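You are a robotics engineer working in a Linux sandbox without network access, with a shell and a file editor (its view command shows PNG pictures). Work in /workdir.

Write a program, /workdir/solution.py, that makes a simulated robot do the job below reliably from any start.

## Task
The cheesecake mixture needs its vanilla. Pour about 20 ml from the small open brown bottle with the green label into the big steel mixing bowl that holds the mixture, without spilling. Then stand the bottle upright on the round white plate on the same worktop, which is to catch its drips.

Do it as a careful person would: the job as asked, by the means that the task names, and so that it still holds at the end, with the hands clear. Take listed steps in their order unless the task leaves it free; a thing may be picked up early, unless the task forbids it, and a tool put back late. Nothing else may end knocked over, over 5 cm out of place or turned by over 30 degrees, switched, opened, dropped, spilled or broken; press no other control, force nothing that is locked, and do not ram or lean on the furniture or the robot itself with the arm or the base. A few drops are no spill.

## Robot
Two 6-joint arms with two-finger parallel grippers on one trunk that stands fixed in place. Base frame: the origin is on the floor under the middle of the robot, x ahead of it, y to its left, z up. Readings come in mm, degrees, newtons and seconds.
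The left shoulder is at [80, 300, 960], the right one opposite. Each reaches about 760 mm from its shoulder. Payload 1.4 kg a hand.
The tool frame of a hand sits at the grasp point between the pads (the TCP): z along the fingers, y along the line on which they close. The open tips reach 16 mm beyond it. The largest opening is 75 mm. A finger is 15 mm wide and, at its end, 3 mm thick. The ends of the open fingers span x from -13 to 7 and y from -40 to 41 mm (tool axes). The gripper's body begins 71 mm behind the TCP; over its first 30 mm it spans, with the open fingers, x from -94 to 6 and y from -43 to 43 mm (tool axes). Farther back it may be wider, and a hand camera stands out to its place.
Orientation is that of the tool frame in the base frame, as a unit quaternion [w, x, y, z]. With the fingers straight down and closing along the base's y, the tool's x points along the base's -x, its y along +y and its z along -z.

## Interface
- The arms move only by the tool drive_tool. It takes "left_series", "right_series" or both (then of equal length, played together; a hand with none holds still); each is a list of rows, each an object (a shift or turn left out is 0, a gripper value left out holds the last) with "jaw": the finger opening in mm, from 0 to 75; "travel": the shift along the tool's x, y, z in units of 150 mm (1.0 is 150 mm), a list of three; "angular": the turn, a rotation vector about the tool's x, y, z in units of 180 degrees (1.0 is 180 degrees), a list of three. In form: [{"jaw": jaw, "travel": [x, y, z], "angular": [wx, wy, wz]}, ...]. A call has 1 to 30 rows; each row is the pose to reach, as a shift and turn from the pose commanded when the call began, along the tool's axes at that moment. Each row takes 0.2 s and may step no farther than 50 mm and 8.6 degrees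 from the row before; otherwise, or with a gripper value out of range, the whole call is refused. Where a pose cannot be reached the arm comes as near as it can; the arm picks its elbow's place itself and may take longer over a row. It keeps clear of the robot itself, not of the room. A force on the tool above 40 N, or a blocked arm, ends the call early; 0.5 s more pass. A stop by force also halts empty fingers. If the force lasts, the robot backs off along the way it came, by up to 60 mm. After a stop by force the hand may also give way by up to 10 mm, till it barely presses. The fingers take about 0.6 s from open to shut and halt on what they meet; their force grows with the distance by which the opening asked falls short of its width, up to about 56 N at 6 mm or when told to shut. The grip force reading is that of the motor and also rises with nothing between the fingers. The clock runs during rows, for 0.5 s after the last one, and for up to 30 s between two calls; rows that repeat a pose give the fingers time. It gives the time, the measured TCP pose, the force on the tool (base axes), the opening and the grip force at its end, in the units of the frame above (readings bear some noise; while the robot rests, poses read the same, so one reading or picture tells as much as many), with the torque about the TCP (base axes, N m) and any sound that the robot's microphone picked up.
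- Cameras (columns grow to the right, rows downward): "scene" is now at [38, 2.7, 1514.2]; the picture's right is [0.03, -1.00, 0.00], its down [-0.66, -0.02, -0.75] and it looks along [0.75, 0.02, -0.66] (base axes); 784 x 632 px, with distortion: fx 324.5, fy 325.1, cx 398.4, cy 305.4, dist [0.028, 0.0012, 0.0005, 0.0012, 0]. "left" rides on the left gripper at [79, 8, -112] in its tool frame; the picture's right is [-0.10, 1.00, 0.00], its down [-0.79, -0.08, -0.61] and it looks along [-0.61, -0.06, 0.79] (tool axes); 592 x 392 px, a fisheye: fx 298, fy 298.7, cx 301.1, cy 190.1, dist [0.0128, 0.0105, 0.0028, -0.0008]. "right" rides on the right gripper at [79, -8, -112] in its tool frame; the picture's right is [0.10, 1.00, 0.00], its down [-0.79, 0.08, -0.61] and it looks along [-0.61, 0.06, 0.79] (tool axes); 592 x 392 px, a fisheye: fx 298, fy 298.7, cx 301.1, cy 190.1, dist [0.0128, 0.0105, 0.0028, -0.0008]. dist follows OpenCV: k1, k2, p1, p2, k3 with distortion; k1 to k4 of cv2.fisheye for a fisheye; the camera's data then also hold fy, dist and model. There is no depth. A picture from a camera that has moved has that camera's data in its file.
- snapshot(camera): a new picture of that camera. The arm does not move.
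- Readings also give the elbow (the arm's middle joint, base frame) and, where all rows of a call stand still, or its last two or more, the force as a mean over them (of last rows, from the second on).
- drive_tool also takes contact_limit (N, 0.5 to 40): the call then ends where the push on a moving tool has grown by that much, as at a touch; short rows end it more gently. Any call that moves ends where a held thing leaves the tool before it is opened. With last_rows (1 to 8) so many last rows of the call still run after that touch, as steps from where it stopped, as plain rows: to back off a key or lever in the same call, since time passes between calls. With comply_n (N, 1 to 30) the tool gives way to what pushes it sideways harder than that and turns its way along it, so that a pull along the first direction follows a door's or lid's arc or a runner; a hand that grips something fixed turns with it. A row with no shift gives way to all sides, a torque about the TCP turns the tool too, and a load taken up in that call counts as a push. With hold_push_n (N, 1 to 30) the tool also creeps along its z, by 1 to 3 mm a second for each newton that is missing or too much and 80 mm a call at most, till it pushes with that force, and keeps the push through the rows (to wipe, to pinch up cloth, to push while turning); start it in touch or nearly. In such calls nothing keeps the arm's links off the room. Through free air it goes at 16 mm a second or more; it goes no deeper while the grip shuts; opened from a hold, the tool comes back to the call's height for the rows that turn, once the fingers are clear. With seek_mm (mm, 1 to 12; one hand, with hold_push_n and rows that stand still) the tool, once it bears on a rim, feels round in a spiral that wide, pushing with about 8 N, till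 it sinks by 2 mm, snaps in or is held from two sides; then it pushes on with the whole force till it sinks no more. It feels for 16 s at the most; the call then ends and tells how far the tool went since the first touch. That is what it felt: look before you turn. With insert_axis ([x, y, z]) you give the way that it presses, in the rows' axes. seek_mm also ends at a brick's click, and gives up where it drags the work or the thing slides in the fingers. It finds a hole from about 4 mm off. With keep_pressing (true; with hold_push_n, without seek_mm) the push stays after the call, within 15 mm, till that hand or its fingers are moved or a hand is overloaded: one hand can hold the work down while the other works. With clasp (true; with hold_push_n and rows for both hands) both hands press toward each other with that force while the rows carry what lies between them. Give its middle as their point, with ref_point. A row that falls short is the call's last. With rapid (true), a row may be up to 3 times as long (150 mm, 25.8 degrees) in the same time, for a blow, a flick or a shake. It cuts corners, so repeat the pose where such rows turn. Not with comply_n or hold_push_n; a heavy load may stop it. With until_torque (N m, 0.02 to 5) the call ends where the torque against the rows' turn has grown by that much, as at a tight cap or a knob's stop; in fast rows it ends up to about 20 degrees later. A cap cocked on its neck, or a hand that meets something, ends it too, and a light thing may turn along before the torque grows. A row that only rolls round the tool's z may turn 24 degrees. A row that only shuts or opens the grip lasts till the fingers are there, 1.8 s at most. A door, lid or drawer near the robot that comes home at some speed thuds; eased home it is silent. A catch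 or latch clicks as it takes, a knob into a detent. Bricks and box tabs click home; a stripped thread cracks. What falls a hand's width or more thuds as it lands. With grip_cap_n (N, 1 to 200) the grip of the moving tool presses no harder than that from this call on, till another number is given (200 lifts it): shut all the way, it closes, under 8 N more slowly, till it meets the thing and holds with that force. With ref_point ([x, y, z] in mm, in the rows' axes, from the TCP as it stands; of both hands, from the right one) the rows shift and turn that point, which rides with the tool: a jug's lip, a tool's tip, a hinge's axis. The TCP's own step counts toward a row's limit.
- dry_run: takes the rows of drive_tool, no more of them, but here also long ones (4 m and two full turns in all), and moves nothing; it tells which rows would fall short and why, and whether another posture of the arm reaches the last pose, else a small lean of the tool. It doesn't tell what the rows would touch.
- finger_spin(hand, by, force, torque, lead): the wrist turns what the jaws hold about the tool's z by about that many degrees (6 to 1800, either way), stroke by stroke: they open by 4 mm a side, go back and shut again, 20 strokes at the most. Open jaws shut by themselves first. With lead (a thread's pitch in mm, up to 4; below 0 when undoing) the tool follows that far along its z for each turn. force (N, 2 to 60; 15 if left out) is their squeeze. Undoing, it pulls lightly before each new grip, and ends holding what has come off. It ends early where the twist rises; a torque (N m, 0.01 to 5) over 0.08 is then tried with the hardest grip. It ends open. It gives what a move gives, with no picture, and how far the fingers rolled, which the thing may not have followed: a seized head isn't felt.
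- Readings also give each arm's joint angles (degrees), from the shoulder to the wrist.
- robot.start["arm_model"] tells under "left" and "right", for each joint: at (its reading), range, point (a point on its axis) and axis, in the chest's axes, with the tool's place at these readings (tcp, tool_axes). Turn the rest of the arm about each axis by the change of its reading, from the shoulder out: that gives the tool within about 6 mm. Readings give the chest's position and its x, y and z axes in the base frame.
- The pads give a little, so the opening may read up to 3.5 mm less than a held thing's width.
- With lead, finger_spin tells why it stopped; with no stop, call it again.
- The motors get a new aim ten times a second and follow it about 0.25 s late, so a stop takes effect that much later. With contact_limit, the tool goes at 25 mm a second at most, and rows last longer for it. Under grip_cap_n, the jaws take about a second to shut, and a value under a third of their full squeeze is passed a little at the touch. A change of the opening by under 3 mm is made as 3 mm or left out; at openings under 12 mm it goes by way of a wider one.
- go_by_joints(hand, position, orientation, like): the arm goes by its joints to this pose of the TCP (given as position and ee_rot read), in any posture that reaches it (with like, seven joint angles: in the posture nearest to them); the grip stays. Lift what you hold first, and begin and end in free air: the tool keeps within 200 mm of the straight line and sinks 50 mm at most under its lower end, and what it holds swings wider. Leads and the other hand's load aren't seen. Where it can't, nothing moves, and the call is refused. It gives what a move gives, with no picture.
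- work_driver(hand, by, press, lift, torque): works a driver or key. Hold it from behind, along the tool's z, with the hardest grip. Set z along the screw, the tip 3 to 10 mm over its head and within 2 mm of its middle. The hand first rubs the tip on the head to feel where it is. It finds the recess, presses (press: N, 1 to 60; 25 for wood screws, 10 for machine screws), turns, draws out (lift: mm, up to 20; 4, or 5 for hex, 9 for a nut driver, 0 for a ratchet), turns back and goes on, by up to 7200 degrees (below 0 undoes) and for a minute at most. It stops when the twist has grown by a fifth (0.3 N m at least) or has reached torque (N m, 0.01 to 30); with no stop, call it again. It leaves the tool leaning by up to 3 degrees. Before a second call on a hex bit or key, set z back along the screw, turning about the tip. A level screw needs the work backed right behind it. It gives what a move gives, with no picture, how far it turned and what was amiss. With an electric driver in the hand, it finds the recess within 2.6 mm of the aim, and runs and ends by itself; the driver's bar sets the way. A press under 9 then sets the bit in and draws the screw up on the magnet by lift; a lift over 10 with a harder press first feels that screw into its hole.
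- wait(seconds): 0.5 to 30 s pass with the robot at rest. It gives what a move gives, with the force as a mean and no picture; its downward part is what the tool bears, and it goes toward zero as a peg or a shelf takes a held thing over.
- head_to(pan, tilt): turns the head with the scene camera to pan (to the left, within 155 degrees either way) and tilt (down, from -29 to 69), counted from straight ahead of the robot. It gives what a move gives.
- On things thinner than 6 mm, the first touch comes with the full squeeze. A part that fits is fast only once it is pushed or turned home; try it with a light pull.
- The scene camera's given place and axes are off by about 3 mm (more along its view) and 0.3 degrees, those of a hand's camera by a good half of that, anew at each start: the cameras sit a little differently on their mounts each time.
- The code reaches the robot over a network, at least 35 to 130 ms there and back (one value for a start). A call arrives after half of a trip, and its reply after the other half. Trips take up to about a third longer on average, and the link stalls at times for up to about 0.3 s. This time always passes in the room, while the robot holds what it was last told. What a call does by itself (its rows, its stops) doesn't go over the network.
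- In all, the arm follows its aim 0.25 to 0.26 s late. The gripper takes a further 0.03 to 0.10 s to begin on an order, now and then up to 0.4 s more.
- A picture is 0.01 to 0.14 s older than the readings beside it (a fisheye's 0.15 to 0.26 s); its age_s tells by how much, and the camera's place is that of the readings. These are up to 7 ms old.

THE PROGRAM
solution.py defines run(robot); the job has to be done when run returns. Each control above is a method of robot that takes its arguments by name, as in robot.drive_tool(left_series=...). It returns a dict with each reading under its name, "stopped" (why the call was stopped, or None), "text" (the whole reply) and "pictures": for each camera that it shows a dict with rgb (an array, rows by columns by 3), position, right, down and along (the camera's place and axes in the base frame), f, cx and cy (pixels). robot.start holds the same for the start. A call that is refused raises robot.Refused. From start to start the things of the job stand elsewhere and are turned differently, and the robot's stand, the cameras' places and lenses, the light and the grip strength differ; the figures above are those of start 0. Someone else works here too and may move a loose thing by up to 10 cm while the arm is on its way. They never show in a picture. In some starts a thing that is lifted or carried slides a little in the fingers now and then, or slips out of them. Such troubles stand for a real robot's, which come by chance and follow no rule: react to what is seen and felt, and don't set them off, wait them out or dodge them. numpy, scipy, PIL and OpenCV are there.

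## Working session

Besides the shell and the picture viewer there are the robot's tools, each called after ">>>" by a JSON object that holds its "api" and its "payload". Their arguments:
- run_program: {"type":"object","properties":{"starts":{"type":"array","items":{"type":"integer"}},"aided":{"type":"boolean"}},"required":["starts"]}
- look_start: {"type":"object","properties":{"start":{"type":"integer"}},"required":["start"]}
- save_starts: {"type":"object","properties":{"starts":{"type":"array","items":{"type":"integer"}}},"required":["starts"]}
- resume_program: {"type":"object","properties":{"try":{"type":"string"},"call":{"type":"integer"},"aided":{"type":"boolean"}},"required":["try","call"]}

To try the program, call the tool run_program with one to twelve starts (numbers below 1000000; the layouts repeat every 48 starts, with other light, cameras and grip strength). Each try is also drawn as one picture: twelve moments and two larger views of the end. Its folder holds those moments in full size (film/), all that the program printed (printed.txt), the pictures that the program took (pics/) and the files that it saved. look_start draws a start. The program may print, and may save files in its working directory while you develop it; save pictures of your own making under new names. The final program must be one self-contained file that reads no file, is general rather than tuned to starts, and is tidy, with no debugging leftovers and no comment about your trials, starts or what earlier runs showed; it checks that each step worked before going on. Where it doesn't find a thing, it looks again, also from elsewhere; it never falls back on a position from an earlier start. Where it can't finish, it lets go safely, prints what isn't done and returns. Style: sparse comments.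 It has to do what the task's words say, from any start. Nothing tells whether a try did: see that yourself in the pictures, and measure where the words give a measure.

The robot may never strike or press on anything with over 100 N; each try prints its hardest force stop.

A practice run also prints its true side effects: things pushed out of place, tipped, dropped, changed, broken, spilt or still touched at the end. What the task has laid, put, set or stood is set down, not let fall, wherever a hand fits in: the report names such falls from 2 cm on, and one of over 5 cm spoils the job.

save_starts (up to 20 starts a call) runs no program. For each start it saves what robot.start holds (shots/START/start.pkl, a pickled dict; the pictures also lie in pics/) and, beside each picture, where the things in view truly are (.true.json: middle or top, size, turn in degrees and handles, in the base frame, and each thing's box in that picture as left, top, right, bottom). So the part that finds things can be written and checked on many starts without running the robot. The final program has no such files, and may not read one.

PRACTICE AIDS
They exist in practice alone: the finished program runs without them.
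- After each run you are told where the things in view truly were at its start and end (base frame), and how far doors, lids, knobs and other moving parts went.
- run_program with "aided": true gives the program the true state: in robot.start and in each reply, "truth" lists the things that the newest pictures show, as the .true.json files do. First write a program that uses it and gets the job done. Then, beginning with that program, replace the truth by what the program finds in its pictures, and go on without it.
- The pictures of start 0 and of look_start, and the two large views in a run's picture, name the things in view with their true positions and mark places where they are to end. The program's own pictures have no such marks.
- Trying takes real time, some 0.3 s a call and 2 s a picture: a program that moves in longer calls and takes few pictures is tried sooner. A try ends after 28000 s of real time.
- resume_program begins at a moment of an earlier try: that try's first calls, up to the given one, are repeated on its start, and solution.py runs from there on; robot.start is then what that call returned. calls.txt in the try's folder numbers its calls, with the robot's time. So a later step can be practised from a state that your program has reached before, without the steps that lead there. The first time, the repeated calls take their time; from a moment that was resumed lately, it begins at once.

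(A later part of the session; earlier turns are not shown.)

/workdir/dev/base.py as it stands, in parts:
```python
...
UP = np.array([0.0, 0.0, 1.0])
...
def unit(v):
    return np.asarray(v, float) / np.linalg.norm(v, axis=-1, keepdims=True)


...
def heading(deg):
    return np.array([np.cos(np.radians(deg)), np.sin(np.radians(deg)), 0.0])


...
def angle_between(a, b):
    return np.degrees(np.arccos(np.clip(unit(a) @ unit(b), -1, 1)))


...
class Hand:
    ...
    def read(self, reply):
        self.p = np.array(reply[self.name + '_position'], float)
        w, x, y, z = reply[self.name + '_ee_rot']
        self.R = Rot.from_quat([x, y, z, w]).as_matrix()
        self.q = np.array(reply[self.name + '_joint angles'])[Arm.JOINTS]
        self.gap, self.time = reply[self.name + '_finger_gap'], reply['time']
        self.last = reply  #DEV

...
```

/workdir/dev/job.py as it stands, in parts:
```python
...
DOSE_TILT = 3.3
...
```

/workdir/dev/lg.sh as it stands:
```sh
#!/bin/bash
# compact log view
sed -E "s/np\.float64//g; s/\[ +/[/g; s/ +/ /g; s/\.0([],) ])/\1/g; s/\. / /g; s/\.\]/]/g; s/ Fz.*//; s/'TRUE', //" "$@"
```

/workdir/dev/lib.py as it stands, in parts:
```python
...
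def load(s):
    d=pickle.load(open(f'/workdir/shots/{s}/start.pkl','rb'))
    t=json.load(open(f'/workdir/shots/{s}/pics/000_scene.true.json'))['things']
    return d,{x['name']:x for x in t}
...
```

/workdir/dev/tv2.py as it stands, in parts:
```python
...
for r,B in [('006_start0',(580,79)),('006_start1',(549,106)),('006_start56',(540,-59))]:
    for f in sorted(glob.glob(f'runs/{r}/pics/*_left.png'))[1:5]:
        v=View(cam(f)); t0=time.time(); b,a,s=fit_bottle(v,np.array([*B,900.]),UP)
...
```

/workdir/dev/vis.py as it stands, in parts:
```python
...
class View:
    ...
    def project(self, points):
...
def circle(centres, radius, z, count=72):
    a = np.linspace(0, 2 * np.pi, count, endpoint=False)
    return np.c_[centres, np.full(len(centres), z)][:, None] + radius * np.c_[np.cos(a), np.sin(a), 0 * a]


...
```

>>> {"api": "run_program", "payload": {"starts": [2,3,9,12,20,43], "aided": true}}

```text
start 2: the program ran to its end; ended at 94 s after 63 calls; force stops 0; side effects: vanilla bottle tipped; spilled 62 ml or g; vanilla bottle is still touched; something was spilt; picture: runs/012_start2/film.png
truly, at the start (base frame, mm): vanilla extract bottle middle [581.0, 60.0, 962.0], turned -159.0 degrees; steel mixing bowl middle [685.0, 266.0, 973.0], turned -45.0 degrees; side plate middle [706.0, -228.0, 910.0], turned -146.0 degrees; hand mixer middle [463.0, 361.0, 1002.0], turned -26.0 degrees; beater middle [563.0, 294.0, 1057.0], turned 64.0 degrees; beater middle [579.0, 326.0, 1057.0], turned 64.0 degrees; front left ring key middle [678.0, 162.0, 903.0], slid to -0.0 (shut 0.0, open 2.0); back left ring key middle [697.0, 144.0, 903.0], slid to -0.0 (shut 0.0, open 2.0); front right ring key middle [715.0, 125.0, 903.0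], slid to -0.0 (shut 0.0, open 2.0); right pan cupboard door middle [427.0, 321.0, 509.0], turned to 0.0 degrees (shut 0.0, open 92.0); bamboo chopping board middle [642.0, 542.0, 911.0], turned -47.0 degrees; strawberry middle [617.0, 589.0, 941.0], turned -25.0 degrees; top baking drawer middle [799.0, -170.0, 756.0], slid to 0.0 (shut 0.0, open 380.0)
truly, at the end (base frame, mm): vanilla extract bottle middle [578.0, -33.0, 1025.0], turned 136.0 degrees; steel mixing bowl middle [685.0, 266.0, 973.0], turned -45.0 degrees; side plate middle [706.0, -228.0, 910.0], turned -146.0 degrees; back right ring key middle [733.0, 107.0, 903.0], slid to -0.0 (shut 0.0, open 2.0); front right ring key middle [715.0, 125.0, 903.0], slid to -0.0 (shut 0.0, open 2.0); back left ring key middle [697.0, 144.0, 903.0], slid to -0.0 (shut 0.0, open 2.0); hob minus key middle [759.0, 81.0, 903.0], slid to -0.0 (shut 0.0, open 2.0); front left ring key middle [678.0, 162.0, 903.0], slid to -0.0 (shut 0.0, open 2.0); hob plus key middle [779.0, 61.0, 903.0], slid to -0.0 (shut 0.0, open 2.0); hob power key middle [805.0, 35.0, 903.0], slid to -0.0 (shut 0.0, open 2.0); black bottle cap middle [820.0, -113.0, 908.0], turned -45.0 degrees; beater middle [563.0, 294.0, 1057.0], turned 64.0 degrees; beater middle [579.0, 326.0, 1057.0], turned 64.0 degrees; mixer cord middle [881.0, 151.0, 909.0]; top baking drawer middle [799.0, -170.0, 756.0], slid to 0.0 (shut 0.0, open 380.0); hand mixer middle [463.0, 361.0, 1002.0], turned -26.0 degrees
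truly, parts that move: front left ring key slides from 0 (shut) to 2 (open) mm: -0 at the start, -0 to -0 on the way, -0 at the end; back left ring key slides from 0 (shut) to 2 (open) mm: -0 at the start, -0 to -0 on the way, -0 at the end; front right ring key slides from 0 (shut) to 2 (open) mm: -0 at the start, -0 to -0 on the way, -0 at the end; right pan cupboard door turns from 0 (shut) to 92 (open) degrees: 0 at the start, 0 to 0 on the way, 0 at the end; top baking drawer slides from 0 (shut) to 380 (open) mm: 0 at the start, 0 to 0 on the way, 0 at the end; back right ring key slides from 0 (shut) to 2 (open) mm: -0 at the start, -0 to -0 on the way, -0 at the end; hob minus key slides from 0 (shut) to 2 (open) mm: -0 at the start, -0 to -0 on the way, -0 at the end; hob plus key slides from 0 (shut) to 2 (open) mm: -0 at the start, -0 to -0 on the way, -0 at the end
the bottle slipped from the fingers; looking again
the bottle slipped from the fingers; looking again

start 3: the program ran to its end; ended at 51 s after 25 calls; force stops 0; side effects: vanilla bottle tipped; spilled 61 ml or g; vanilla bottle is still touched; something was spilt; picture: runs/012_start3/film.png
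truly, at the start (base frame, mm): vanilla extract bottle middle [648.0, -40.0, 962.0], turned 86.0 degrees; steel mixing bowl middle [649.0, 231.0, 973.0], turned -45.0 degrees; side plate middle [614.0, -225.0, 910.0], turned -42.0 degrees; mixer speed switch middle [368.0, 355.0, 1014.0], slid to -0.0 (shut 0.0, open 21.0); hand mixer middle [428.0, 326.0, 1002.0], turned -26.0 degrees; beater middle [528.0, 258.0, 1057.0], turned 64.0 degrees; beater middle [543.0, 291.0, 1057.0], turned 64.0 degrees; front left ring key middle [643.0, 127.0, 903.0], slid to -0.0 (shut 0.0, open 2.0); right pan cupboard door middle [391.0, 286.0, 509.0], turned to 0.0 degrees (shut 0.0, open 92.0); back left ring key middle [661.0, 108.0, 903.0], slid to -0.0 (shut 0.0, open 2.0); top baking drawer middle [764.0, -205.0, 756.0], slid to 0.0 (shut 0.0, open 380.0); bamboo chopping board middle [607.0, 507.0, 911.0], turned -47.0 degrees; front right ring key middle [680.0, 90.0, 903.0], slid to -0.0 (shut 0.0, open 2.0); black bottle cap middle [785.0, -148.0, 908.0], turned -45.0 degrees; strawberry middle [582.0, 554.0, 941.0], turned -25.0 degrees; back right ring key middle [698.0, 71.0, 903.0], slid to -0.0 (shut 0.0, open 2.0)
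truly, at the end (base frame, mm): vanilla extract bottle middle [559.0, -71.0, 1031.0], turned -165.0 degrees; steel mixing bowl middle [649.0, 231.0, 973.0], turned -45.0 degrees; side plate middle [614.0, -225.0, 910.0], turned -42.0 degrees; back right ring key middle [698.0, 71.0, 903.0], slid to -0.0 (shut 0.0, open 2.0); front right ring key middle [680.0, 90.0, 903.0], slid to -0.0 (shut 0.0, open 2.0); hob minus key middle [724.0, 45.0, 903.0], slid to -0.0 (shut 0.0, open 2.0); back left ring key middle [661.0, 108.0, 903.0], slid to -0.0 (shut 0.0, open 2.0); hob plus key middle [744.0, 25.0, 903.0], slid to -0.0 (shut 0.0, open 2.0); hob power key middle [770.0, -1.0, 903.0], slid to -0.0 (shut 0.0, open 2.0); black bottle cap middle [785.0, -148.0, 908.0], turned -45.0 degrees; beater middle [528.0, 258.0, 1057.0], turned 64.0 degrees; beater middle [543.0, 291.0, 1057.0], turned 64.0 degrees; mixer cord middle [846.0, 116.0, 909.0]; top baking drawer middle [764.0, -205.0, 756.0], slid to 0.0 (shut 0.0, open 380.0); hand mixer middle [428.0, 326.0, 1002.0], turned -26.0 degrees; measuring cup middle [991.0, -136.0, 928.0], turned -80.0 degrees
truly, parts that move: mixer speed switch slides from 0 (shut) to 21 (open) mm: -0 at the start, -0 to -0 on the way, -0 at the end; front left ring key slides from 0 (shut) to 2 (open) mm: -0 at the start, -0 to -0 on the way, -0 at the end; right pan cupboard door turns from 0 (shut) to 92 (open) degrees: 0 at the start, 0 to 0 on the way, 0 at the end; back left ring key slides from 0 (shut) to 2 (open) mm: -0 at the start, -0 to -0 on the way, -0 at the end; top baking drawer slides from 0 (shut) to 380 (open) mm: 0 at the start, 0 to 0 on the way, 0 at the end; front right ring key slides from 0 (shut) to 2 (open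) mm: -0 at the start, -0 to -0 on the way, -0 at the end; back right ring key slides from 0 (shut) to 2 (open) mm: -0 at the start, -0 to -0 on the way, -0 at the end; hob minus key slides from 0 (shut) to 2 (open) mm: -0 at the start, -0 to -0 on the way, -0 at the end

start 9: the program ran to its end; ended at 49 s after 21 calls; force stops 0; side effects: vanilla bottle tipped; spilled 68 ml or g; vanilla bottle is still touched; something was spilt; picture: runs/012_start9/film.png
truly, at the start (base frame, mm): vanilla extract bottle middle [586.0, -47.0, 962.0], turned 159.0 degrees; steel mixing bowl middle [685.0, 266.0, 973.0], turned -45.0 degrees; side plate middle [668.0, -209.0, 910.0], turned 130.0 degrees; hand mixer middle [463.0, 361.0, 1002.0], turned -26.0 degrees; beater middle [563.0, 294.0, 1057.0], turned 64.0 degrees; beater middle [579.0, 326.0, 1057.0], turned 64.0 degrees; front left ring key middle [678.0, 162.0, 903.0], slid to -0.0 (shut 0.0, open 2.0); back left ring key middle [697.0, 144.0, 903.0], slid to -0.0 (shut 0.0, open 2.0); front right ring key middle [715.0, 125.0, 903.0], slid to -0.0 (shut 0.0, open 2.0); back right ring key middle [733.0, 107.0, 903.0], slid to -0.0 (shut 0.0, open 2.0); right pan cupboard door middle [427.0, 321.0, 509.0], turned to 0.0 degrees (shut 0.0, open 92.0); hob minus key middle [759.0, 81.0, 903.0], slid to -0.0 (shut 0.0, open 2.0); bamboo chopping board middle [642.0, 542.0, 911.0], turned -47.0 degrees; hob plus key middle [779.0, 61.0, 903.0], slid to -0.0 (shut 0.0, open 2.0); strawberry middle [617.0, 589.0, 941.0], turned -25.0 degrees; top baking drawer middle [799.0, -170.0, 756.0], slid to 0.0 (shut 0.0, open 380.0)
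truly, at the end (base frame, mm): vanilla extract bottle middle [594.0, -36.0, 1037.0], turned 147.0 degrees; steel mixing bowl middle [685.0, 266.0, 973.0], turned -45.0 degrees; side plate middle [668.0, -209.0, 910.0], turned 130.0 degrees; back right ring key middle [733.0, 107.0, 903.0], slid to -0.0 (shut 0.0, open 2.0); front right ring key middle [715.0, 125.0, 903.0], slid to -0.0 (shut 0.0, open 2.0); hob minus key middle [759.0, 81.0, 903.0], slid to -0.0 (shut 0.0, open 2.0); back left ring key middle [697.0, 144.0, 903.0], slid to -0.0 (shut 0.0, open 2.0); hob plus key middle [779.0, 61.0, 903.0], slid to -0.0 (shut 0.0, open 2.0); hob power key middle [805.0, 35.0, 903.0], slid to -0.0 (shut 0.0, open 2.0); black bottle cap middle [820.0, -113.0, 908.0], turned -45.0 degrees; beater middle [563.0, 294.0, 1057.0], turned 64.0 degrees; beater middle [579.0, 326.0, 1057.0], turned 64.0 degrees; mixer cord middle [881.0, 151.0, 909.0]; top baking drawer middle [799.0, -170.0, 756.0], slid to 0.0 (shut 0.0, open 380.0); hand mixer middle [463.0, 361.0, 1002.0], turned -26.0 degrees; measuring cup middle [1026.0, -100.0, 928.0], turned -80.0 degrees
truly, parts that move: front left ring key slides from 0 (shut) to 2 (open) mm: -0 at the start, -0 to -0 on the way, -0 at the end; back left ring key slides from 0 (shut) to 2 (open) mm: -0 at the start, -0 to -0 on the way, -0 at the end; front right ring key slides from 0 (shut) to 2 (open) mm: -0 at the start, -0 to -0 on the way, -0 at the end; back right ring key slides from 0 (shut) to 2 (open) mm: -0 at the start, -0 to -0 on the way, -0 at the end; right pan cupboard door turns from 0 (shut) to 92 (open) degrees: 0 at the start, 0 to 0 on the way, 0 at the end; hob minus key slides from 0 (shut) to 2 (open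) mm: -0 at the start, -0 to -0 on the way, -0 at the end; hob plus key slides from 0 (shut) to 2 (open) mm: -0 at the start, -0 to -0 on the way, -0 at the end; top baking drawer slides from 0 (shut) to 380 (open) mm: 0 at the start, 0 to 0 on the way, 0 at the end

start 12: the program ran to its end; ended at 47 s after 21 calls; force stops 0; side effects: vanilla bottle tipped; spilled 56 ml or g; vanilla bottle is still touched; something was spilt; picture: runs/012_start12/film.png
truly, at the start (base frame, mm): vanilla extract bottle middle [563.0, 55.0, 962.0], turned 173.0 degrees; steel mixing bowl middle [720.0, 302.0, 973.0], turned -45.0 degrees; side plate middle [692.0, -132.0, 910.0], turned -152.0 degrees; mixer speed switch middle [438.0, 425.0, 1014.0], slid to -0.0 (shut 0.0, open 21.0); hand mixer middle [498.0, 397.0, 1002.0], turned -26.0 degrees; beater eject button middle [444.0, 423.0, 1062.0], slid to -0.0 (shut 0.0, open 5.0); beater middle [599.0, 329.0, 1057.0], turned 64.0 degrees; beater middle [614.0, 361.0, 1057.0], turned 64.0 degrees; right pan cupboard door middle [462.0, 357.0, 509.0], turned to 0.0 degrees (shut 0.0, open 92.0); front left ring key middle [713.0, 197.0, 903.0], slid to -0.0 (shut 0.0, open 2.0); back left ring key middle [732.0, 179.0, 903.0], slid to -0.0 (shut 0.0, open 2.0); dessert glass middle [449.0, 723.0, 941.0], turned -45.0 degrees
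truly, at the end (base frame, mm): vanilla extract bottle middle [634.0, 4.0, 1015.0], turned 143.0 degrees; steel mixing bowl middle [720.0, 302.0, 973.0], turned -45.0 degrees; side plate middle [692.0, -132.0, 910.0], turned -152.0 degrees; back right ring key middle [769.0, 142.0, 903.0], slid to -0.0 (shut 0.0, open 2.0); front right ring key middle [750.0, 161.0, 903.0], slid to -0.0 (shut 0.0, open 2.0); hob minus key middle [795.0, 116.0, 903.0], slid to -0.0 (shut 0.0, open 2.0); back left ring key middle [732.0, 179.0, 903.0], slid to -0.0 (shut 0.0, open 2.0); hob plus key middle [815.0, 96.0, 903.0], slid to -0.0 (shut 0.0, open 2.0); front left ring key middle [713.0, 197.0, 903.0], slid to -0.0 (shut 0.0, open 2.0); hob power key middle [841.0, 70.0, 903.0], slid to -0.0 (shut 0.0, open 2.0); black bottle cap middle [856.0, -78.0, 908.0], turned -45.0 degrees; beater middle [599.0, 329.0, 1057.0], turned 64.0 degrees; beater middle [614.0, 361.0, 1057.0], turned 64.0 degrees; mixer cord middle [916.0, 187.0, 909.0]; top baking drawer middle [835.0, -134.0, 756.0], slid to 0.0 (shut 0.0, open 380.0); hand mixer middle [498.0, 397.0, 1002.0], turned -26.0 degrees
truly, parts that move: mixer speed switch slides from 0 (shut) to 21 (open) mm: -0 at the start, -0 to -0 on the way, -0 at the end; beater eject button slides from 0 (shut) to 5 (open) mm: -0 at the start, -0 to -0 on the way, -0 at the end; right pan cupboard door turns from 0 (shut) to 92 (open) degrees: 0 at the start, 0 to 0 on the way, 0 at the end; front left ring key slides from 0 (shut) to 2 (open) mm: -0 at the start, -0 to -0 on the way, -0 at the end; back left ring key slides from 0 (shut) to 2 (open) mm: -0 at the start, -0 to -0 on the way, -0 at the end; front right ring key slides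 from 0 (shut) to 2 (open) mm: -0 at the start, -0 to -0 on the way, -0 at the end; back right ring key slides from 0 (shut) to 2 (open) mm: -0 at the start, -0 to -0 on the way, -0 at the end; hob minus key slides from 0 (shut) to 2 (open) mm: -0 at the start, -0 to -0 on the way, -0 at the end

start 20: the program ran to its end; ended at 48 s after 21 calls; force stops 0; side effects: vanilla bottle tipped; spilled 59 ml or g; vanilla bottle is still touched; something was spilt; picture: runs/012_start20/film.png
truly, at the start (base frame, mm): vanilla extract bottle middle [508.0, 127.0, 962.0], turned -21.0 degrees; steel mixing bowl middle [649.0, 302.0, 973.0], turned -45.0 degrees; side plate middle [571.0, -61.0, 910.0], turned 22.0 degrees; mixer speed switch middle [368.0, 425.0, 1014.0], slid to -0.0 (shut 0.0, open 21.0); hand mixer middle [428.0, 397.0, 1002.0], turned -26.0 degrees; beater middle [528.0, 329.0, 1057.0], turned 64.0 degrees; beater middle [543.0, 361.0, 1057.0], turned 64.0 degrees; front left ring key middle [643.0, 197.0, 903.0], slid to -0.0 (shut 0.0, open 2.0); back left ring key middle [661.0, 179.0, 903.0], slid to -0.0 (shut 0.0, open 2.0); right pan cupboard door middle [391.0, 357.0, 509.0], turned to 0.0 degrees (shut 0.0, open 92.0); front right ring key middle [680.0, 161.0, 903.0], slid to -0.0 (shut 0.0, open 2.0); bamboo chopping board middle [607.0, 577.0, 911.0], turned -47.0 degrees; back right ring key middle [698.0, 142.0, 903.0], slid to -0.0 (shut 0.0, open 2.0); top baking drawer middle [764.0, -134.0, 756.0], slid to 0.0 (shut 0.0, open 380.0); strawberry middle [582.0, 624.0, 941.0], turned -25.0 degrees; black bottle cap middle [785.0, -78.0, 908.0], turned -45.0 degrees
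truly, at the end (base frame, mm): vanilla extract bottle middle [568.0, -8.0, 1002.0], turned -20.0 degrees; steel mixing bowl middle [649.0, 302.0, 973.0], turned -45.0 degrees; side plate middle [571.0, -61.0, 910.0], turned 22.0 degrees; back left ring key middle [661.0, 179.0, 903.0], slid to -0.0 (shut 0.0, open 2.0); front left ring key middle [643.0, 197.0, 903.0], slid to -0.0 (shut 0.0, open 2.0); hob power key middle [770.0, 70.0, 903.0], slid to -0.0 (shut 0.0, open 2.0); black bottle cap middle [785.0, -78.0, 908.0], turned -45.0 degrees; beater middle [528.0, 329.0, 1057.0], turned 64.0 degrees; top baking drawer middle [764.0, -134.0, 756.0], slid to 0.0 (shut 0.0, open 380.0); mixer cord middle [846.0, 187.0, 909.0]; beater middle [543.0, 361.0, 1057.0], turned 64.0 degrees; hand mixer middle [428.0, 397.0, 1002.0], turned -26.0 degrees; measuring cup middle [991.0, -65.0, 928.0], turned -80.0 degrees; silicone spatula middle [933.0, -170.0, 906.0], turned -45.0 degrees
truly, parts that move: mixer speed switch slides from 0 (shut) to 21 (open) mm: -0 at the start, -0 to -0 on the way, -0 at the end; front left ring key slides from 0 (shut) to 2 (open) mm: -0 at the start, -0 to -0 on the way, -0 at the end; back left ring key slides from 0 (shut) to 2 (open) mm: -0 at the start, -0 to -0 on the way, -0 at the end; right pan cupboard door turns from 0 (shut) to 92 (open) degrees: 0 at the start, 0 to 0 on the way, 0 at the end; front right ring key slides from 0 (shut) to 2 (open) mm: -0 at the start, -0 to -0 on the way, -0 at the end; back right ring key slides from 0 (shut) to 2 (open) mm: -0 at the start, -0 to -0 on the way, -0 at the end; top baking drawer slides from 0 (shut) to 380 (open) mm: 0 at the start, 0 to 0 on the way, 0 at the end; hob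 minus key slides from 0 (shut) to 2 (open) mm: -0 at the start, -0 to -0 on the way, -0 at the end

start 43: the program ran to its end; ended at 51 s after 25 calls; force stops 0; side effects: vanilla bottle tipped; spilled 77 ml or g; vanilla bottle is still touched; something was spilt; picture: runs/012_start43/film.png
truly, at the start (base frame, mm): vanilla extract bottle middle [667.0, 1.0, 962.0], turned -100.0 degrees; steel mixing bowl middle [685.0, 266.0, 973.0], turned -45.0 degrees; side plate middle [704.0, -246.0, 910.0], turned 30.0 degrees; hand mixer middle [463.0, 361.0, 1002.0], turned -26.0 degrees; beater middle [563.0, 294.0, 1057.0], turned 64.0 degrees; beater middle [579.0, 326.0, 1057.0], turned 64.0 degrees; front left ring key middle [678.0, 162.0, 903.0], slid to -0.0 (shut 0.0, open 2.0); back left ring key middle [697.0, 144.0, 903.0], slid to -0.0 (shut 0.0, open 2.0); front right ring key middle [715.0, 125.0, 903.0], slid to -0.0 (shut 0.0, open 2.0); back right ring key middle [733.0, 107.0, 903.0], slid to -0.0 (shut 0.0, open 2.0); right pan cupboard door middle [427.0, 321.0, 509.0], turned to 0.0 degrees (shut 0.0, open 92.0); hob minus key middle [759.0, 81.0, 903.0], slid to -0.0 (shut 0.0, open 2.0); bamboo chopping board middle [642.0, 542.0, 911.0], turned -47.0 degrees; hob plus key middle [779.0, 61.0, 903.0], slid to -0.0 (shut 0.0, open 2.0); strawberry middle [617.0, 589.0, 941.0], turned -25.0 degrees; top baking drawer middle [799.0, -170.0, 756.0], slid to 0.0 (shut 0.0, open 380.0)
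truly, at the end (base frame, mm): vanilla extract bottle middle [610.0, -40.0, 1016.0], turned 26.0 degrees; steel mixing bowl middle [685.0, 266.0, 973.0], turned -45.0 degrees; side plate middle [704.0, -246.0, 910.0], turned 30.0 degrees; back right ring key middle [733.0, 107.0, 903.0], slid to -0.0 (shut 0.0, open 2.0); hob minus key middle [759.0, 81.0, 903.0], slid to -0.0 (shut 0.0, open 2.0); front right ring key middle [715.0, 125.0, 903.0], slid to -0.0 (shut 0.0, open 2.0); hob plus key middle [779.0, 61.0, 903.0], slid to -0.0 (shut 0.0, open 2.0); back left ring key middle [697.0, 144.0, 903.0], slid to -0.0 (shut 0.0, open 2.0); hob power key middle [805.0, 35.0, 903.0], slid to -0.0 (shut 0.0, open 2.0); black bottle cap middle [820.0, -113.0, 908.0], turned -45.0 degrees; beater middle [563.0, 294.0, 1057.0], turned 64.0 degrees; mixer cord middle [881.0, 151.0, 909.0]; top baking drawer middle [799.0, -170.0, 756.0], slid to 0.0 (shut 0.0, open 380.0); beater middle [579.0, 326.0, 1057.0], turned 64.0 degrees; hand mixer middle [463.0, 361.0, 1002.0], turned -26.0 degrees; measuring cup middle [1026.0, -100.0, 928.0], turned -80.0 degrees
truly, parts that move: front left ring key slides from 0 (shut) to 2 (open) mm: -0 at the start, -0 to -0 on the way, -0 at the end; back left ring key slides from 0 (shut) to 2 (open) mm: -0 at the start, -0 to -0 on the way, -0 at the end; front right ring key slides from 0 (shut) to 2 (open) mm: -0 at the start, -0 to -0 on the way, -0 at the end; back right ring key slides from 0 (shut) to 2 (open) mm: -0 at the start, -0 to -0 on the way, -0 at the end; right pan cupboard door turns from 0 (shut) to 92 (open) degrees: 0 at the start, 0 to 0 on the way, 0 at the end; hob minus key slides from 0 (shut) to 2 (open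) mm: -0 at the start, -0 to -0 on the way, -0 at the end; hob plus key slides from 0 (shut) to 2 (open) mm: -0 at the start, -0 to -0 on the way, -0 at the end; top baking drawer slides from 0 (shut) to 380 (open) mm: 0 at the start, 0 to 0 on the way, 0 at the end
```

```bash
cd /workdir
cat > dev/pl.sh <<'E'
#!/bin/bash
# one line per pour step: tilt est, true, time, peaks
for f in "$@"; do echo "== $f"; /workdir/dev/lg.sh $f | awk '/^tip/{printf "\n%s tr %s t %s:", $4, $12, $8} /peaks/{$1="";$2=""; printf " %s", $0} /ONSET|END/{printf " %s", $1}' | sed 's/, /,/g; s/  */ /g' | tail -n ${N:-12} | cut -c1-200; echo; done
E
chmod +x dev/pl.sh; N=13 dev/pl.sh runs/011_start{3,43}/log.txt;  N=8 dev/pl.sh runs/011_start{2,9,12,20}/log.txt
```

```text
== runs/011_start3/log.txt
81.21 tr 83,t 45.1: []
81.89 tr 83,t 46.5: []
82.14 tr 84,t 47.9: []
83.02 tr 84,t 49.2: []
83.45 tr 85,t 50.6: [26]
83.79 tr 85,t 52: [27,26,26,15]
84.33 tr 86,t 53.4: [25,23,21,21,16,15]
84.75 tr 86,t 54.7: [27,27,24,23,18,16,15]
85.38 tr 87,t 56.1: [81,21,21,19,17] [81,65,53,33,26,19,16] ONSET
86.38 tr 88,t 57.7: [24,23,19,17,15]
87.74 tr 89,t 59.1: [48,46,34,32,23,20,17,17]
88.58 tr 90,t 60.4: [25,21,17,15,15] [72,51,50,22,16,15] [] END
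68.10 tr 69,t 67.1:

== runs/011_start43/log.txt
79.76 tr 78,t 72.6: []
80.28 tr 79,t 74.3: []
80.93 tr 80,t 76: []
81.45 tr 80,t 77.7: []
81.45 tr 80,t 79.3: []
82.00 tr 81,t 81: []
82.67 tr 81,t 82.6: [24,17]
83.19 tr 82,t 84.2: []
83.87 tr 83,t 85.9: [96,87,69,58,49,37,36,32] ONSET
84.81 tr 84,t 87.5: [130,88,74,56,35,35,33,28]
85.88 tr 85,t 89.1: [147,138,122,106,70,63,43,36]
87.49 tr 86,t 90.7: [147,147,98,81,70,67,60,58] [124,105,96,62,32,31,30,27] [56,38,32,26,26,25,23,22] [46,41,39,30,25,23,23,22] [] END
67.73 tr 67,t 103.2:

== runs/011_start2/log.txt
82.99 tr 83,t 53.1: []
83.67 tr 84,t 54.6: []
83.99 tr 84,t 56: [18,15]
84.79 tr 85,t 57.5: [58,43,39,31,25,22,19,18] ONSET
86.00 tr 86,t 58.9: [70,69,50,45,29,26,25,25]
86.78 tr 87,t 60.4: [114,63,44,24,21,20,17,15]
88.30 tr 88,t 61.8: [176,155,148,85,67,54,18,18] [177,55,31,31,27,23,19,19] [33,25,23,20,17,16,15] END
67.68 tr 68,t 68.8:

== runs/011_start9/log.txt
80.49 tr 83,t 46: []
81.23 tr 83,t 47.7: []
81.23 tr 83,t 49.4: []
82.06 tr 84,t 51: [49,42,38,33,31,27,26,25] ONSET
83.45 tr 86,t 52.7: [82,38,38,29,28,27,27,23]
84.40 tr 87,t 54.4: [136,58,57,52,50,50,39,34]
85.32 tr 88,t 56: [43,38,36,34,34,31,30,30] [73,64,52,51,42,34,30,29] [] END
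67.77 tr 70,t 63.5:

== runs/011_start12/log.txt
85.80 tr 86,t 54.4: []
86.13 tr 86,t 55.7: [113,80,32,24,23,23,20,17] ONSET
87.45 tr 88,t 57.1: [71,59,28,21,16,15,15,15]
88.82 tr 89,t 58.5: [174,78,74,67,49,47,43,35]
89.28 tr 89,t 59.8: [66,64,58,35,28,25,23,21]
89.28 tr 89,t 61.1: [92,32,32,26,21,20,20,19]
89.78 tr 90,t 62.5: [105,100,22,20,18,17] [15] END
67.22 tr 68,t 66.9:

== runs/011_start20/log.txt
84.30 tr 84,t 49.7: []
84.85 tr 85,t 51: [31,26,19,15]
85.17 tr 85,t 52.4: [30,29,26,23,22,20,15,15]
85.56 tr 86,t 53.7: [78,41,32,30,29,28,26,21] ONSET
87.16 tr 87,t 55: [50,36,32,32,30,30,29,26]
88.21 tr 88,t 56.4: [69,62,51,49,41,39,37,31]
88.96 tr 89,t 57.7: [87,55,53,47,38,36,31,30] [55,45,44,33,33,32,28,27] [] END
67.31 tr 68,t 64.3:
```

```bash
cd /workdir && head -c 1200 runs/011_start3/calls.txt | tail -c 500; echo; cat runs/011_start3/pics/100_left.json 2>/dev/null | head -c 600; ls runs/011_start3/pics | grep -c png; ls runs/011_start3/pics | grep json | tail -3; sed -n '95,105p' runs/011_start3/calls.txt | cut -c1-150; cat dev/lib.py | head -40
```

```text
hot
37 30.3 s snapshot
38 31.5 s drive_tool
39 31.6 s snapshot
40 31.6 s snapshot
41 31.7 s snapshot
42 32.9 s drive_tool
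43 32.9 s snapshot
44 33.0 s snapshot
45 33.0 s snapshot
46 34.2 s drive_tool
47 34.3 s snapshot
48 34.3 s snapshot
49 34.4 s snapshot
50 35.6 s drive_tool
51 35.6 s snapshot
52 35.7 s snapshot
53 35.8 s snapshot
54 37.0 s drive_tool
55 37.0 s snapshot
56 37.1 s snapshot
57 37.1 s snapshot
58 38.3 s drive_tool
59 38.4 s snapshot
60 38.4 s snapshot
61 38.5 s snapshot
62 39.7 s
{"position": [531.7, 36.4, 1202.5], "right": [-0.3819, 0.0009, -0.9242], "down": [-0.559, 0.7961, 0.2318], "along": [0.7359, 0.6052, -0.3035], "f": 298.0, "cx": 301.1, "cy": 190.1, "fy": 298.7, "dist": [0.0128, 0.0105, 0.0028, -0.0008], "model": "fisheye", "age_s": 0.158}97
144_left.json
145_left.json
146_left.json
95 50.7 s snapshot
96 50.7 s snapshot
97 50.8 s snapshot
98 52.0 s drive_tool
99 52.0 s snapshot
100 52.1 s snapshot
101 52.2 s snapshot
102 53.4 s drive_tool
103 53.4 s snapshot
104 53.5 s snapshot
105 53.5 s snapshot
import pickle, json, numpy as np, cv2
from scipy.spatial.transform import Rotation as Rot
def load(s):
    d=pickle.load(open(f'/workdir/shots/{s}/start.pkl','rb'))
    t=json.load(open(f'/workdir/shots/{s}/pics/000_scene.true.json'))['things']
    return d,{x['name']:x for x in t}
def project(c,P):
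    P=np.asarray(P,float)
    R=np.array([c['right'],c['down'],c['along']])
    q=(P-np.asarray(c['position']))@R.T
    k=c['dist']
    if c['model']=='fisheye':
        r=np.hypot(q[...,0],q[...,1])+1e-9
        th=np.arctan2(r,q[...,2]); t2=th*th
        s=th*(1+t2*(k[0]+t2*(k[1]+t2*(k[2]+t2*k[3]))))/r
        x,y=q[...,0]*s,q[...,1]*s
    else:
        z=np.maximum(q[...,2],1e-3)
        a,b=q[...,0]/z,q[...,1]/z
        r2=a*a+b*b; s=1+r2*(k[0]+r2*(k[1]+r2*k[4]))
        x=a*s+2*k[2]*a*b+k[3]*(r2+2*a*a); y=b*s+k[2]*(r2+2*b*b)+2*k[3]*a*b
    return np.stack([c['cx']+c['f']*x,c['cy']+c['fy']*y],-1)
class Arm:
    def __init__(s,d,h):
        m=d['arm_model'][h]; ix=[0,1,3,4,5,6]
        s.at=np.array(m['at'])[ix]; s.rng=np.array(m['range'])[ix]
        s.pt=np.array(m['point'])[ix]+np.array(d['chest position']); s.ax=np.array(m['axis'])[ix]
        s.ax/=np.linalg.norm(s.ax,axis=1)[:,None]
        s.tcp=np.array(m['tcp'])+np.array(d['chest position']); s.R=Rot.from_matrix(np.array(m['tool_axes']).T).as_matrix()
    def fk(s,q):
        R=np.eye(3);t=np.zeros(3);P=[];A=[]
        for i in range(6):
            P.append(R@s.pt[i]+t);A.append(R@s.ax[i])
            Ri=cv2.Rodrigues(s.ax[i]*np.radians(q[i]-s.at[i]))[0]
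            t=t+R@(s.pt[i]-Ri@s.pt[i]);R=R@Ri
        return R@s.tcp+t,R@s.R,np.array(P),np.array(A)
    def ik(s,p,R,q0,m=0):
        q=np.array(q0,float)
        for it in range(80):
            pp,RR,P,A=s.fk(q)
```

```bash
cd /workdir && cat > dev/dd.py <<'E'
import sys,cv2,numpy as np,glob,os
# dd.py run first_index n : triples of left pictures, difference display
run=sys.argv[1]
fs=sorted(glob.glob(run+'/pics/*_left.png')); idx=[int(os.path.basename(f)[:3]) for f in fs]
tr=[];i=0
while i<len(idx)-2:
    if idx[i+2]==idx[i]+2: tr.append(fs[i:i+3]); i+=3
    else: i+=1
a,b=int(sys.argv[2]),int(sys.argv[3])
out=[]
for t in tr[a:b or None]:
    F=np.array([cv2.imread(f)[150:,400:].astype(np.float32) for f in t])
    G=np.array([cv2.GaussianBlur(f,(0,0),0.8) for f in F])
    m=np.median(G,0)
    d=(G-m).mean(-1); lo=d.min(0); hi=d.max(0)
    im=np.dstack([np.clip(hi*6,0,255),np.clip(hi*6,0,255),np.clip(-lo*6,0,255)])
    cv2.putText(im,os.path.basename(t[0])[:3],(2,12),0,0.45,(0,255,0))
    out.append(np.vstack([F.min(0),im]))
cv2.imwrite('/tmp/g.png',cv2.resize(np.hstack(out),None,fx=1.15,fy=1.15,interpolation=cv2.INTER_CUBIC))
E
python3 dev/dd.py runs/011_start3 -12 -4
```

```text
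[ WARN:0@0.245] global loadsave.cpp:1063 imwrite_ Unsupported depth image for selected encoder is fallbacked to CV_8U.
```

View /tmp/g.png

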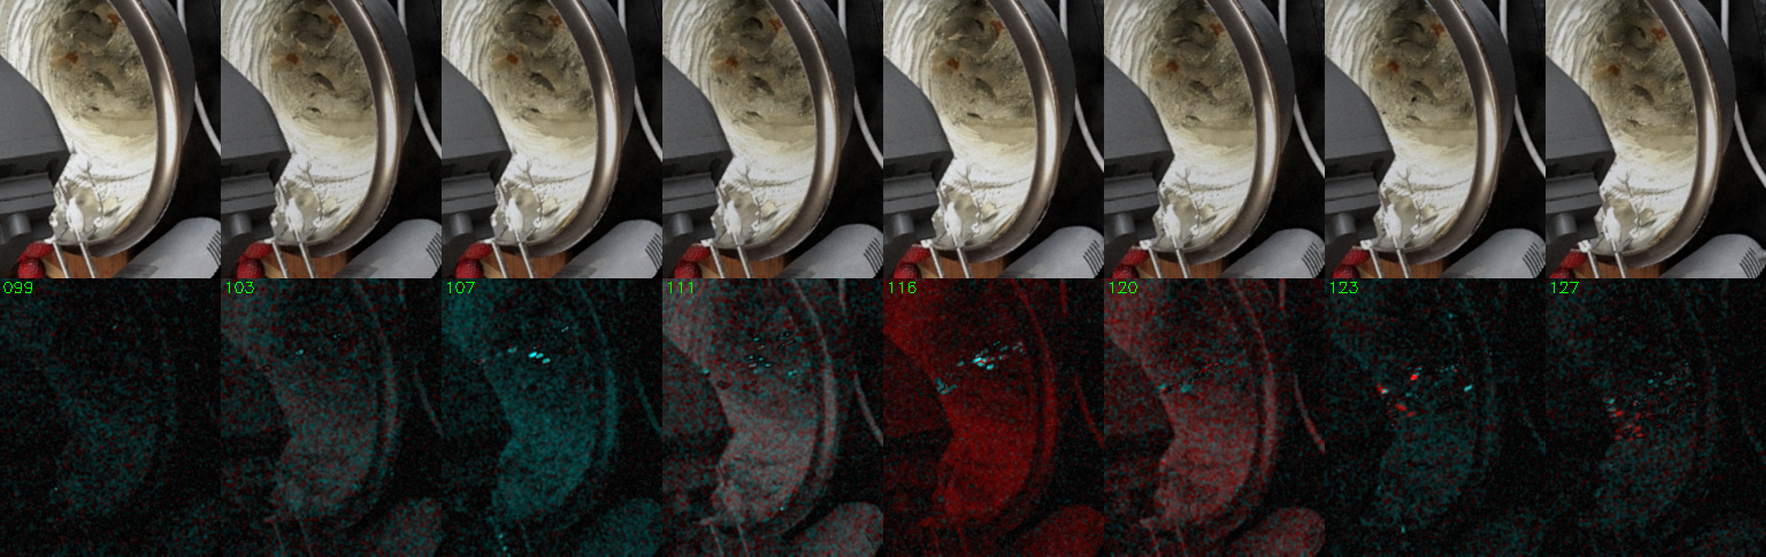

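```bash
cd /workdir && cat > dev/tri.py <<'E'
import sys,cv2,numpy as np,glob,os,json
sys.path.insert(0,'/workdir/dev')
exec(open('/workdir/dev/base.py').read()); exec(open('/workdir/dev/vis.py').read())
def log(*a): pass
CT=unit(np.array([[-0.10,1,0],[-0.79,-0.08,-0.61],[-0.61,-0.06,0.79]]))
def pic(f):
    c=json.load(open(f[:-3]+'json')); c['rgb']=cv2.imread(f)[...,::-1].copy(); return c
def groups(run):
    fs=sorted(glob.glob(run+'/pics/*_left.png')); idx=[int(os.path.basename(f)[:3]) for f in fs]
    g=[[fs[0]]]
    for k in range(1,len(fs)):
        if idx[k]==idx[k-1]+1: g[-1].append(fs[k])
        else: g.append([fs[k]])
    return [x for x in g if len(x)>=3]
def tool(c):
    A=np.array([c['right'],c['down'],c['along']]); R=A.T@np.linalg.inv(CT.T)
    return np.array(c['position'])-R@np.array([79,8,-112.]),R
def lip(c):
    p,R=tool(c); return p+R@np.array([-60,-1,-21.])
def tilt(c):
    p,R=tool(c); return angle_between(R@np.array([-0.927,0,-0.375]),UP)
E
cat > dev/dd2.py <<'E'
from tri import *
out=[]
for run in sys.argv[1:]:
    G=groups(run); acc=0
    for g in G[-7:-2]:
        P=[pic(f) for f in g[-3:]]
        F=np.array([cv2.GaussianBlur(p['rgb'].astype(np.float32),(0,0),0.8) for p in P]); m=np.median(F,0)
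        lit=((m>40)&(m<210)).all(-1); F/= (F[:,lit].sum(1)/m[lit].sum(0))[:,None,None]; m=np.median(F,0)
        v=View(P[0]); L=lip(P[0]); a,b=v.project(np.array([L-40*UP,L-200*UP]))
        d=np.abs(F-m).mean(-1).max(0)
        if g is G[-7]: A0=(a,b); im=P[0]['rgb'][...,::-1].copy()
        M,_=cv2.estimateAffinePartial2D(np.array([a,b]),np.array(A0))
        acc=np.maximum(acc,cv2.warpAffine(d,M,d.shape[::-1]))
    D=np.dstack([np.clip(acc*5,0,255)]*3).astype(np.uint8)
    for I in (im,D):
        for h in (40,80,120,160,200):
            L=lip(pic(G[-7][0])); cv2.circle(I,tuple(View(pic(G[-7][0])).project(L-h*UP).round().astype(int)),2,(0,0,255),-1)
    out.append(np.vstack([im[130:,400:],D[130:,400:]]))
cv2.imwrite('/tmp/g.png',cv2.resize(np.hstack(out),None,fx=1.3,fy=1.3,interpolation=cv2.INTER_CUBIC))
E
python3 dev/dd2.py runs/010_start2 runs/011_start{3,9,12,20,43}
```

```text
(no output)
```

View /tmp/g.png

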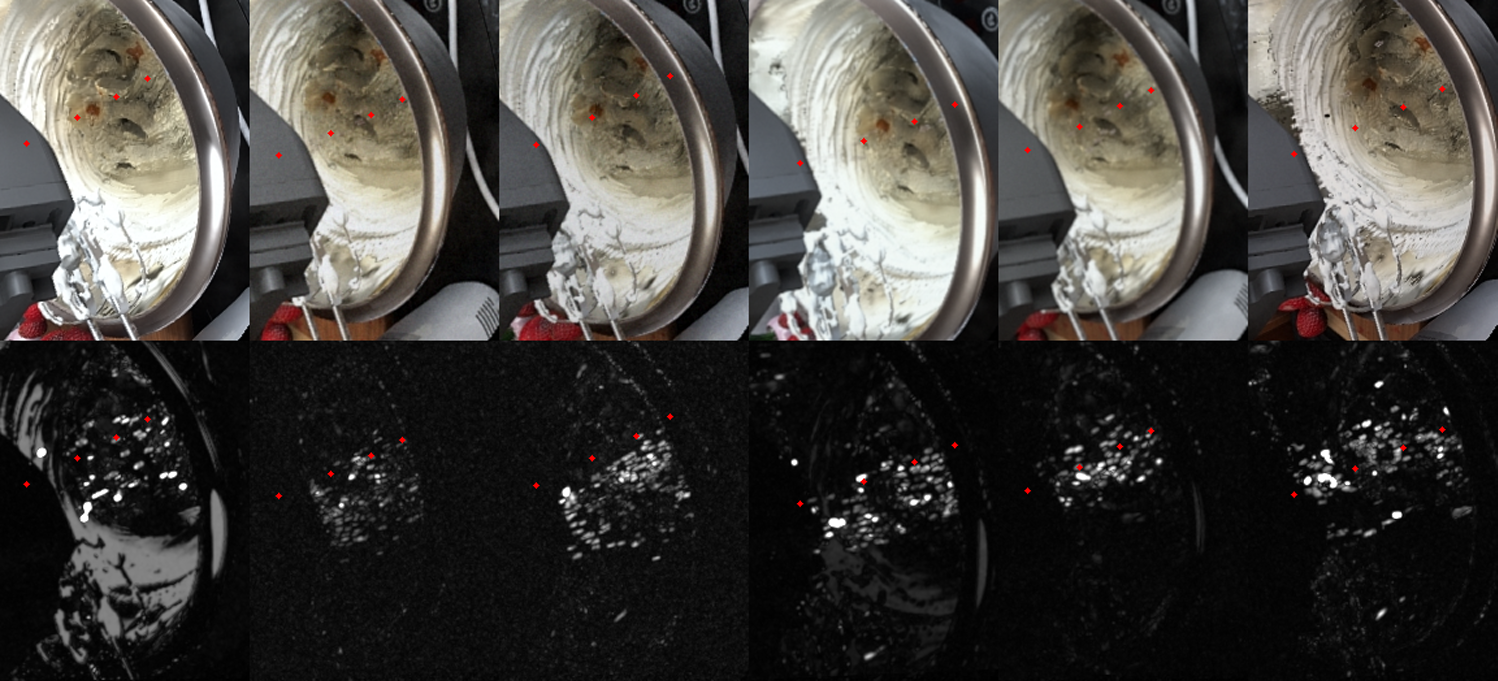

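```bash
cd /workdir && cat > dev/dd3.py <<'E'
from tri import *
def stat(P):
    v=View(P[0]); L=lip(P[0]); toward=heading(110)
    poly=v.project(np.array([L-50*UP-18*toward,L-200*UP-28*toward,L-200*UP+45*toward,L-50*UP+30*toward]))
    band=np.zeros(v.rgb.shape[:2],np.uint8); cv2.fillConvexPoly(band,poly.round().astype(np.int32),1)
    F=np.array([p['rgb'].astype(np.float32) for p in P]); m=np.median(F,0)
    lit=((m>40)&(m<210)).all(-1); g=F[:,lit].sum(1)/m[lit].sum(0)
    F=np.minimum(F/g[:,None,None],250/g.max(0)).mean(-1)
    S=np.array([cv2.GaussianBlur(f,(0,0),0.9) for f in F]); m=np.median(S,0)
    D=S-m; D=np.array([d-cv2.GaussianBlur(d,(0,0),5) for d in D])
    rough=cv2.dilate(m,None)-cv2.erode(m,None)
    E=np.abs(D)-0.15*rough
    ctl=np.zeros_like(band); ctl[90:,420:]=1; ctl[cv2.dilate(band,np.ones((25,25),np.uint8))>0]=0
    noise=np.percentile(np.abs(D).max(0)[band>0],50)
    def peaks(mask):
        pk=[]
        for e in E:
            mx=(e==cv2.dilate(e,np.ones((5,5),np.uint8)))&(mask>0); pk+=list(e[mx])
        return np.sort(pk)[::-1]
    return peaks(band),peaks(ctl),noise,band.sum(),ctl.sum()
if __name__=='__main__':
  for run in sys.argv[1:]:
    print(run)
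    G=groups(run); line=''
    for g in G:
        P=[pic(f) for f in g[-3:]]; b,c,n,nb,nc=stat(P)
        line+=f'{tilt(P[0]):.1f}:{b[0]:.0f},{b[2]:.0f},{b[7]:.0f}/{c[2]:.0f} '
    print(f'n{n:.1f} {nb} {nc}',line)
E
python3 dev/dd3.py runs/010_start2 runs/011_start{2,3,9,12,20,43}
```

```text
runs/010_start2
n0.6 9657 40370 74.7:11,9,8/11 75.6:10,9,6/19 76.4:8,5,4/13 77.8:24,11,5/9 78.6:8,6,5/8 79.4:8,7,5/11 79.8:11,7,5/8 80.6:21,18,8/10 80.8:11,8,5/12 81.6:11,6,4/12 81.8:17,7,4/12 82.5:34,9,6/14 82.7:9,7,5/9 83.5:13,6,5/11 83.8:10,8,7/16 84.5:8,7,4/7 84.8:13,9,3/8 85.5:51,41,7/15 86.7:164,31,24/22 87.9:79,69,25/17 88.8:146,57,20/23 88.9:77,29,18/13 88.9:31,14,6/10 
runs/011_start2
n0.6 9493 40501 73.8:19,14,9/13 75.0:10,6,5/10 76.0:16,11,8/8 77.0:10,5,3/10 77.8:16,10,4/12 79.0:12,11,6/8 79.1:12,8,5/9 79.8:29,11,4/10 80.4:13,10,6/11 81.1:18,10,5/9 81.2:23,11,6/11 81.9:21,12,7/8 82.1:8,5,3/14 82.8:15,11,6/8 83.6:6,5,4/16 83.7:21,14,8/11 84.5:12,10,7/12 84.7:27,9,4/6 85.4:21,6,4/8 85.8:27,10,3/16 86.6:41,28,17/7 87.8:61,42,31/13 88.6:104,45,15/17 90.0:148,18,9/17 90.0:147,29,20/12 90.0:42,25,11/5 
runs/011_start3
n1.4 8316 41473 76.5:6,5,4/6 77.4:5,4,4/6 78.6:5,5,4/9 79.4:11,5,5/5 80.5:6,4,4/6 81.4:5,5,4/5 81.7:13,5,4/6 82.4:8,5,4/8 83.1:10,5,4/6 83.1:7,5,4/11 83.9:18,5,4/6 84.6:4,4,4/5 85.0:5,5,4/8 85.6:5,5,4/7 86.0:5,4,4/5 86.8:13,5,4/10 87.3:24,16,4/5 87.6:35,24,11/7 88.2:24,22,13/7 88.6:32,26,15/5 89.1:59,18,12/10 90.2:22,16,11/13 91.6:56,37,15/12 92.4:27,15,11/13 92.4:27,18,11/7 92.4:5,5,4/6 
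runs/011_start9
n1.5 10398 38619 74.2:12,8,5/8 75.0:9,6,5/15 77.1:10,6,5/8 78.2:14,11,5/11 79.9:18,12,6/6 80.2:13,10,5/8 81.1:6,6,5/11 81.5:11,8,6/12 81.9:19,15,11/17 82.2:14,9,6/15 83.0:10,6,5/12 83.0:8,7,5/9 83.7:41,35,27/14 86.1:130,54,35/12 87.0:36,33,25/28 87.0:50,36,28/11 87.0:18,9,5/9 
runs/011_start12
n0.4 11816 36250 72.6:13,5,4/5 73.5:2,1,1/2 74.7:25,22,16/23 75.5:4,2,1/5 76.4:6,4,2/3 77.8:6,1,1/6 77.8:8,3,2/8 78.4:3,3,1/5 78.8:10,2,2/6 79.6:7,4,2/6 79.9:7,4,2/6 80.3:6,3,2/5 80.9:5,3,2/11 81.5:6,4,2/5 81.9:5,3,2/6 82.3:12,8,3/12 83.0:10,3,1/6 83.7:11,10,1/3 84.1:7,3,2/3 84.5:4,4,2/8 84.9:7,6,2/5 85.7:11,5,3/9 86.1:32,24,14/9 87.2:68,29,13/3 88.6:154,104,27/12 89.1:71,61,16/8 89.1:78,30,19/6 89.7:109,33,16/6 89.7:4,3,2/8 
runs/011_start20
n0.6 8451 41258 74.1:7,3,2/3 75.3:7,4,2/6 76.3:8,4,2/2 77.3:24,19,18/25 78.2:23,20,17/28 79.3:6,6,2/5 79.3:6,4,3/5 80.4:3,3,2/4 80.4:6,3,2/4 81.5:7,5,2/4 81.8:7,6,3/9 82.1:6,2,2/7 82.9:5,4,2/5 83.3:4,3,2/7 83.8:6,4,3/6 84.3:5,3,2/5 84.8:6,5,3/6 85.1:5,4,2/8 85.8:8,3,2/5 86.4:33,21,4/5 86.7:37,24,17/3 87.2:35,30,18/4 88.8:37,33,13/6 89.8:52,43,24/5 90.5:65,42,22/6 90.5:50,37,17/8 90.5:3,2,2/4 
runs/011_start43
n0.8 10136 38074 72.8:9,4,2/6 74.0:13,6,3/8 75.0:11,10,4/9 76.0:9,5,4/12 77.0:8,4,4/11 77.6:11,4,3/12 78.3:8,7,5/8 78.8:6,5,4/11 79.5:8,5,3/9 80.5:9,8,6/14 81.1:12,10,4/15 81.6:11,8,6/18 82.1:10,6,4/18 83.3:6,5,4/17 84.0:101,34,22/14 84.9:126,42,21/12 85.9:131,39,22/13 87.6:145,70,25/20 87.6:148,26,20/11 87.6:51,31,24/10 87.6:35,30,18/12 
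```

```bash
cd /workdir && cat > dev/off.py <<'E'
import sys,re,numpy as np
def parse(f):
    T=[];on=end=None
    for l in open(f):
        m=re.match(r'tip (\S+) -> (\S+) read (\S+) t (\S+) \(\[.*?\], (\S+),',l)
        if m and float(m[1])>0: T.append([float(m[i]) for i in (2,3,4,5)])
        if l.startswith('ONSET'): on=float(l.split()[1])
        if l.startswith('END'): end=float(l.split()[1])
    return np.array(T),on,end
if __name__=='__main__':
  for f in sys.argv[1:]:
    T,on,end=parse(f+'/log.txt'); d=T[:,3]-T[:,0]
    k=np.polyfit(T[:,0]-85,d,1)
    o=d[-12:].mean()
    print(f, f'true-est {o:.2f} (slope {k[0]:.3f}, at85 {k[1]:.2f}) true-read {(T[:,3]-T[:,1])[-12:].mean():.2f} onset {on+o:.1f} end {end+o:.1f}')
E
python3 dev/off.py runs/010_start2 runs/011_start{2,3,9,12,20,43}; grep -h -E "^offset" runs/011_start{2,3,9,12,20,43}/log.txt; ls dev; grep -n -i "cap" dev/*.py | head
```

```text
runs/010_start2 true-est 0.77 (slope -0.001, at85 0.80) true-read 0.51 onset 84.4 end 87.8
runs/011_start2 true-est 0.23 (slope -0.078, at85 0.17) true-read -0.26 onset 85.0 end 88.5
runs/011_start3 true-est 1.45 (slope 0.006, at85 1.43) true-read -2.25 onset 86.8 end 90.0
runs/011_start9 true-est 2.23 (slope 0.025, at85 2.34) true-read 2.02 onset 84.3 end 87.6
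runs/011_start12 true-est 0.04 (slope -0.020, at85 0.09) true-read -0.10 onset 86.2 end 89.8
runs/011_start20 true-est 0.03 (slope -0.027, at85 -0.00) true-read -1.38 onset 85.6 end 89.0
runs/011_start43 true-est -1.23 (slope 0.001, at85 -1.22) true-read -1.92 onset 82.6 end 86.3
offset [  9.   3. -11.] vertical [ 4.  -1.1]
offset [ 1. -5.  0.] vertical [2.7 2.6]
offset [ 6. -1.  3.] vertical [ 1.  -0.9]
offset [ 0. -3. -3.] vertical [ 0.7 -0.3]
offset [-1. -2. 14.] vertical [-2.   2.2]
offset [ 5. -3. 20.] vertical [-1.6  2.5]
offset [ 6. -2. 20.] vertical [-1.7  2.3]
base.py
build.py
dd.py
dd2.py
dd3.py
devlog.py
draw.py
e1.py
e2.py
e3.py
e4.py
ecommon.py
fing.py
geo.py
grid.py
job.py
lg.sh
lib.py
m1.png
mock.py
mont.py
off.py
pk.py
pl.sh
post.py
prof.py
tab.py
top.py
tri.py
tv.py
tv2.py
vis.py
x1.py
x_dump.py
x_fill.py
z.png
z1.png
z2.png
```

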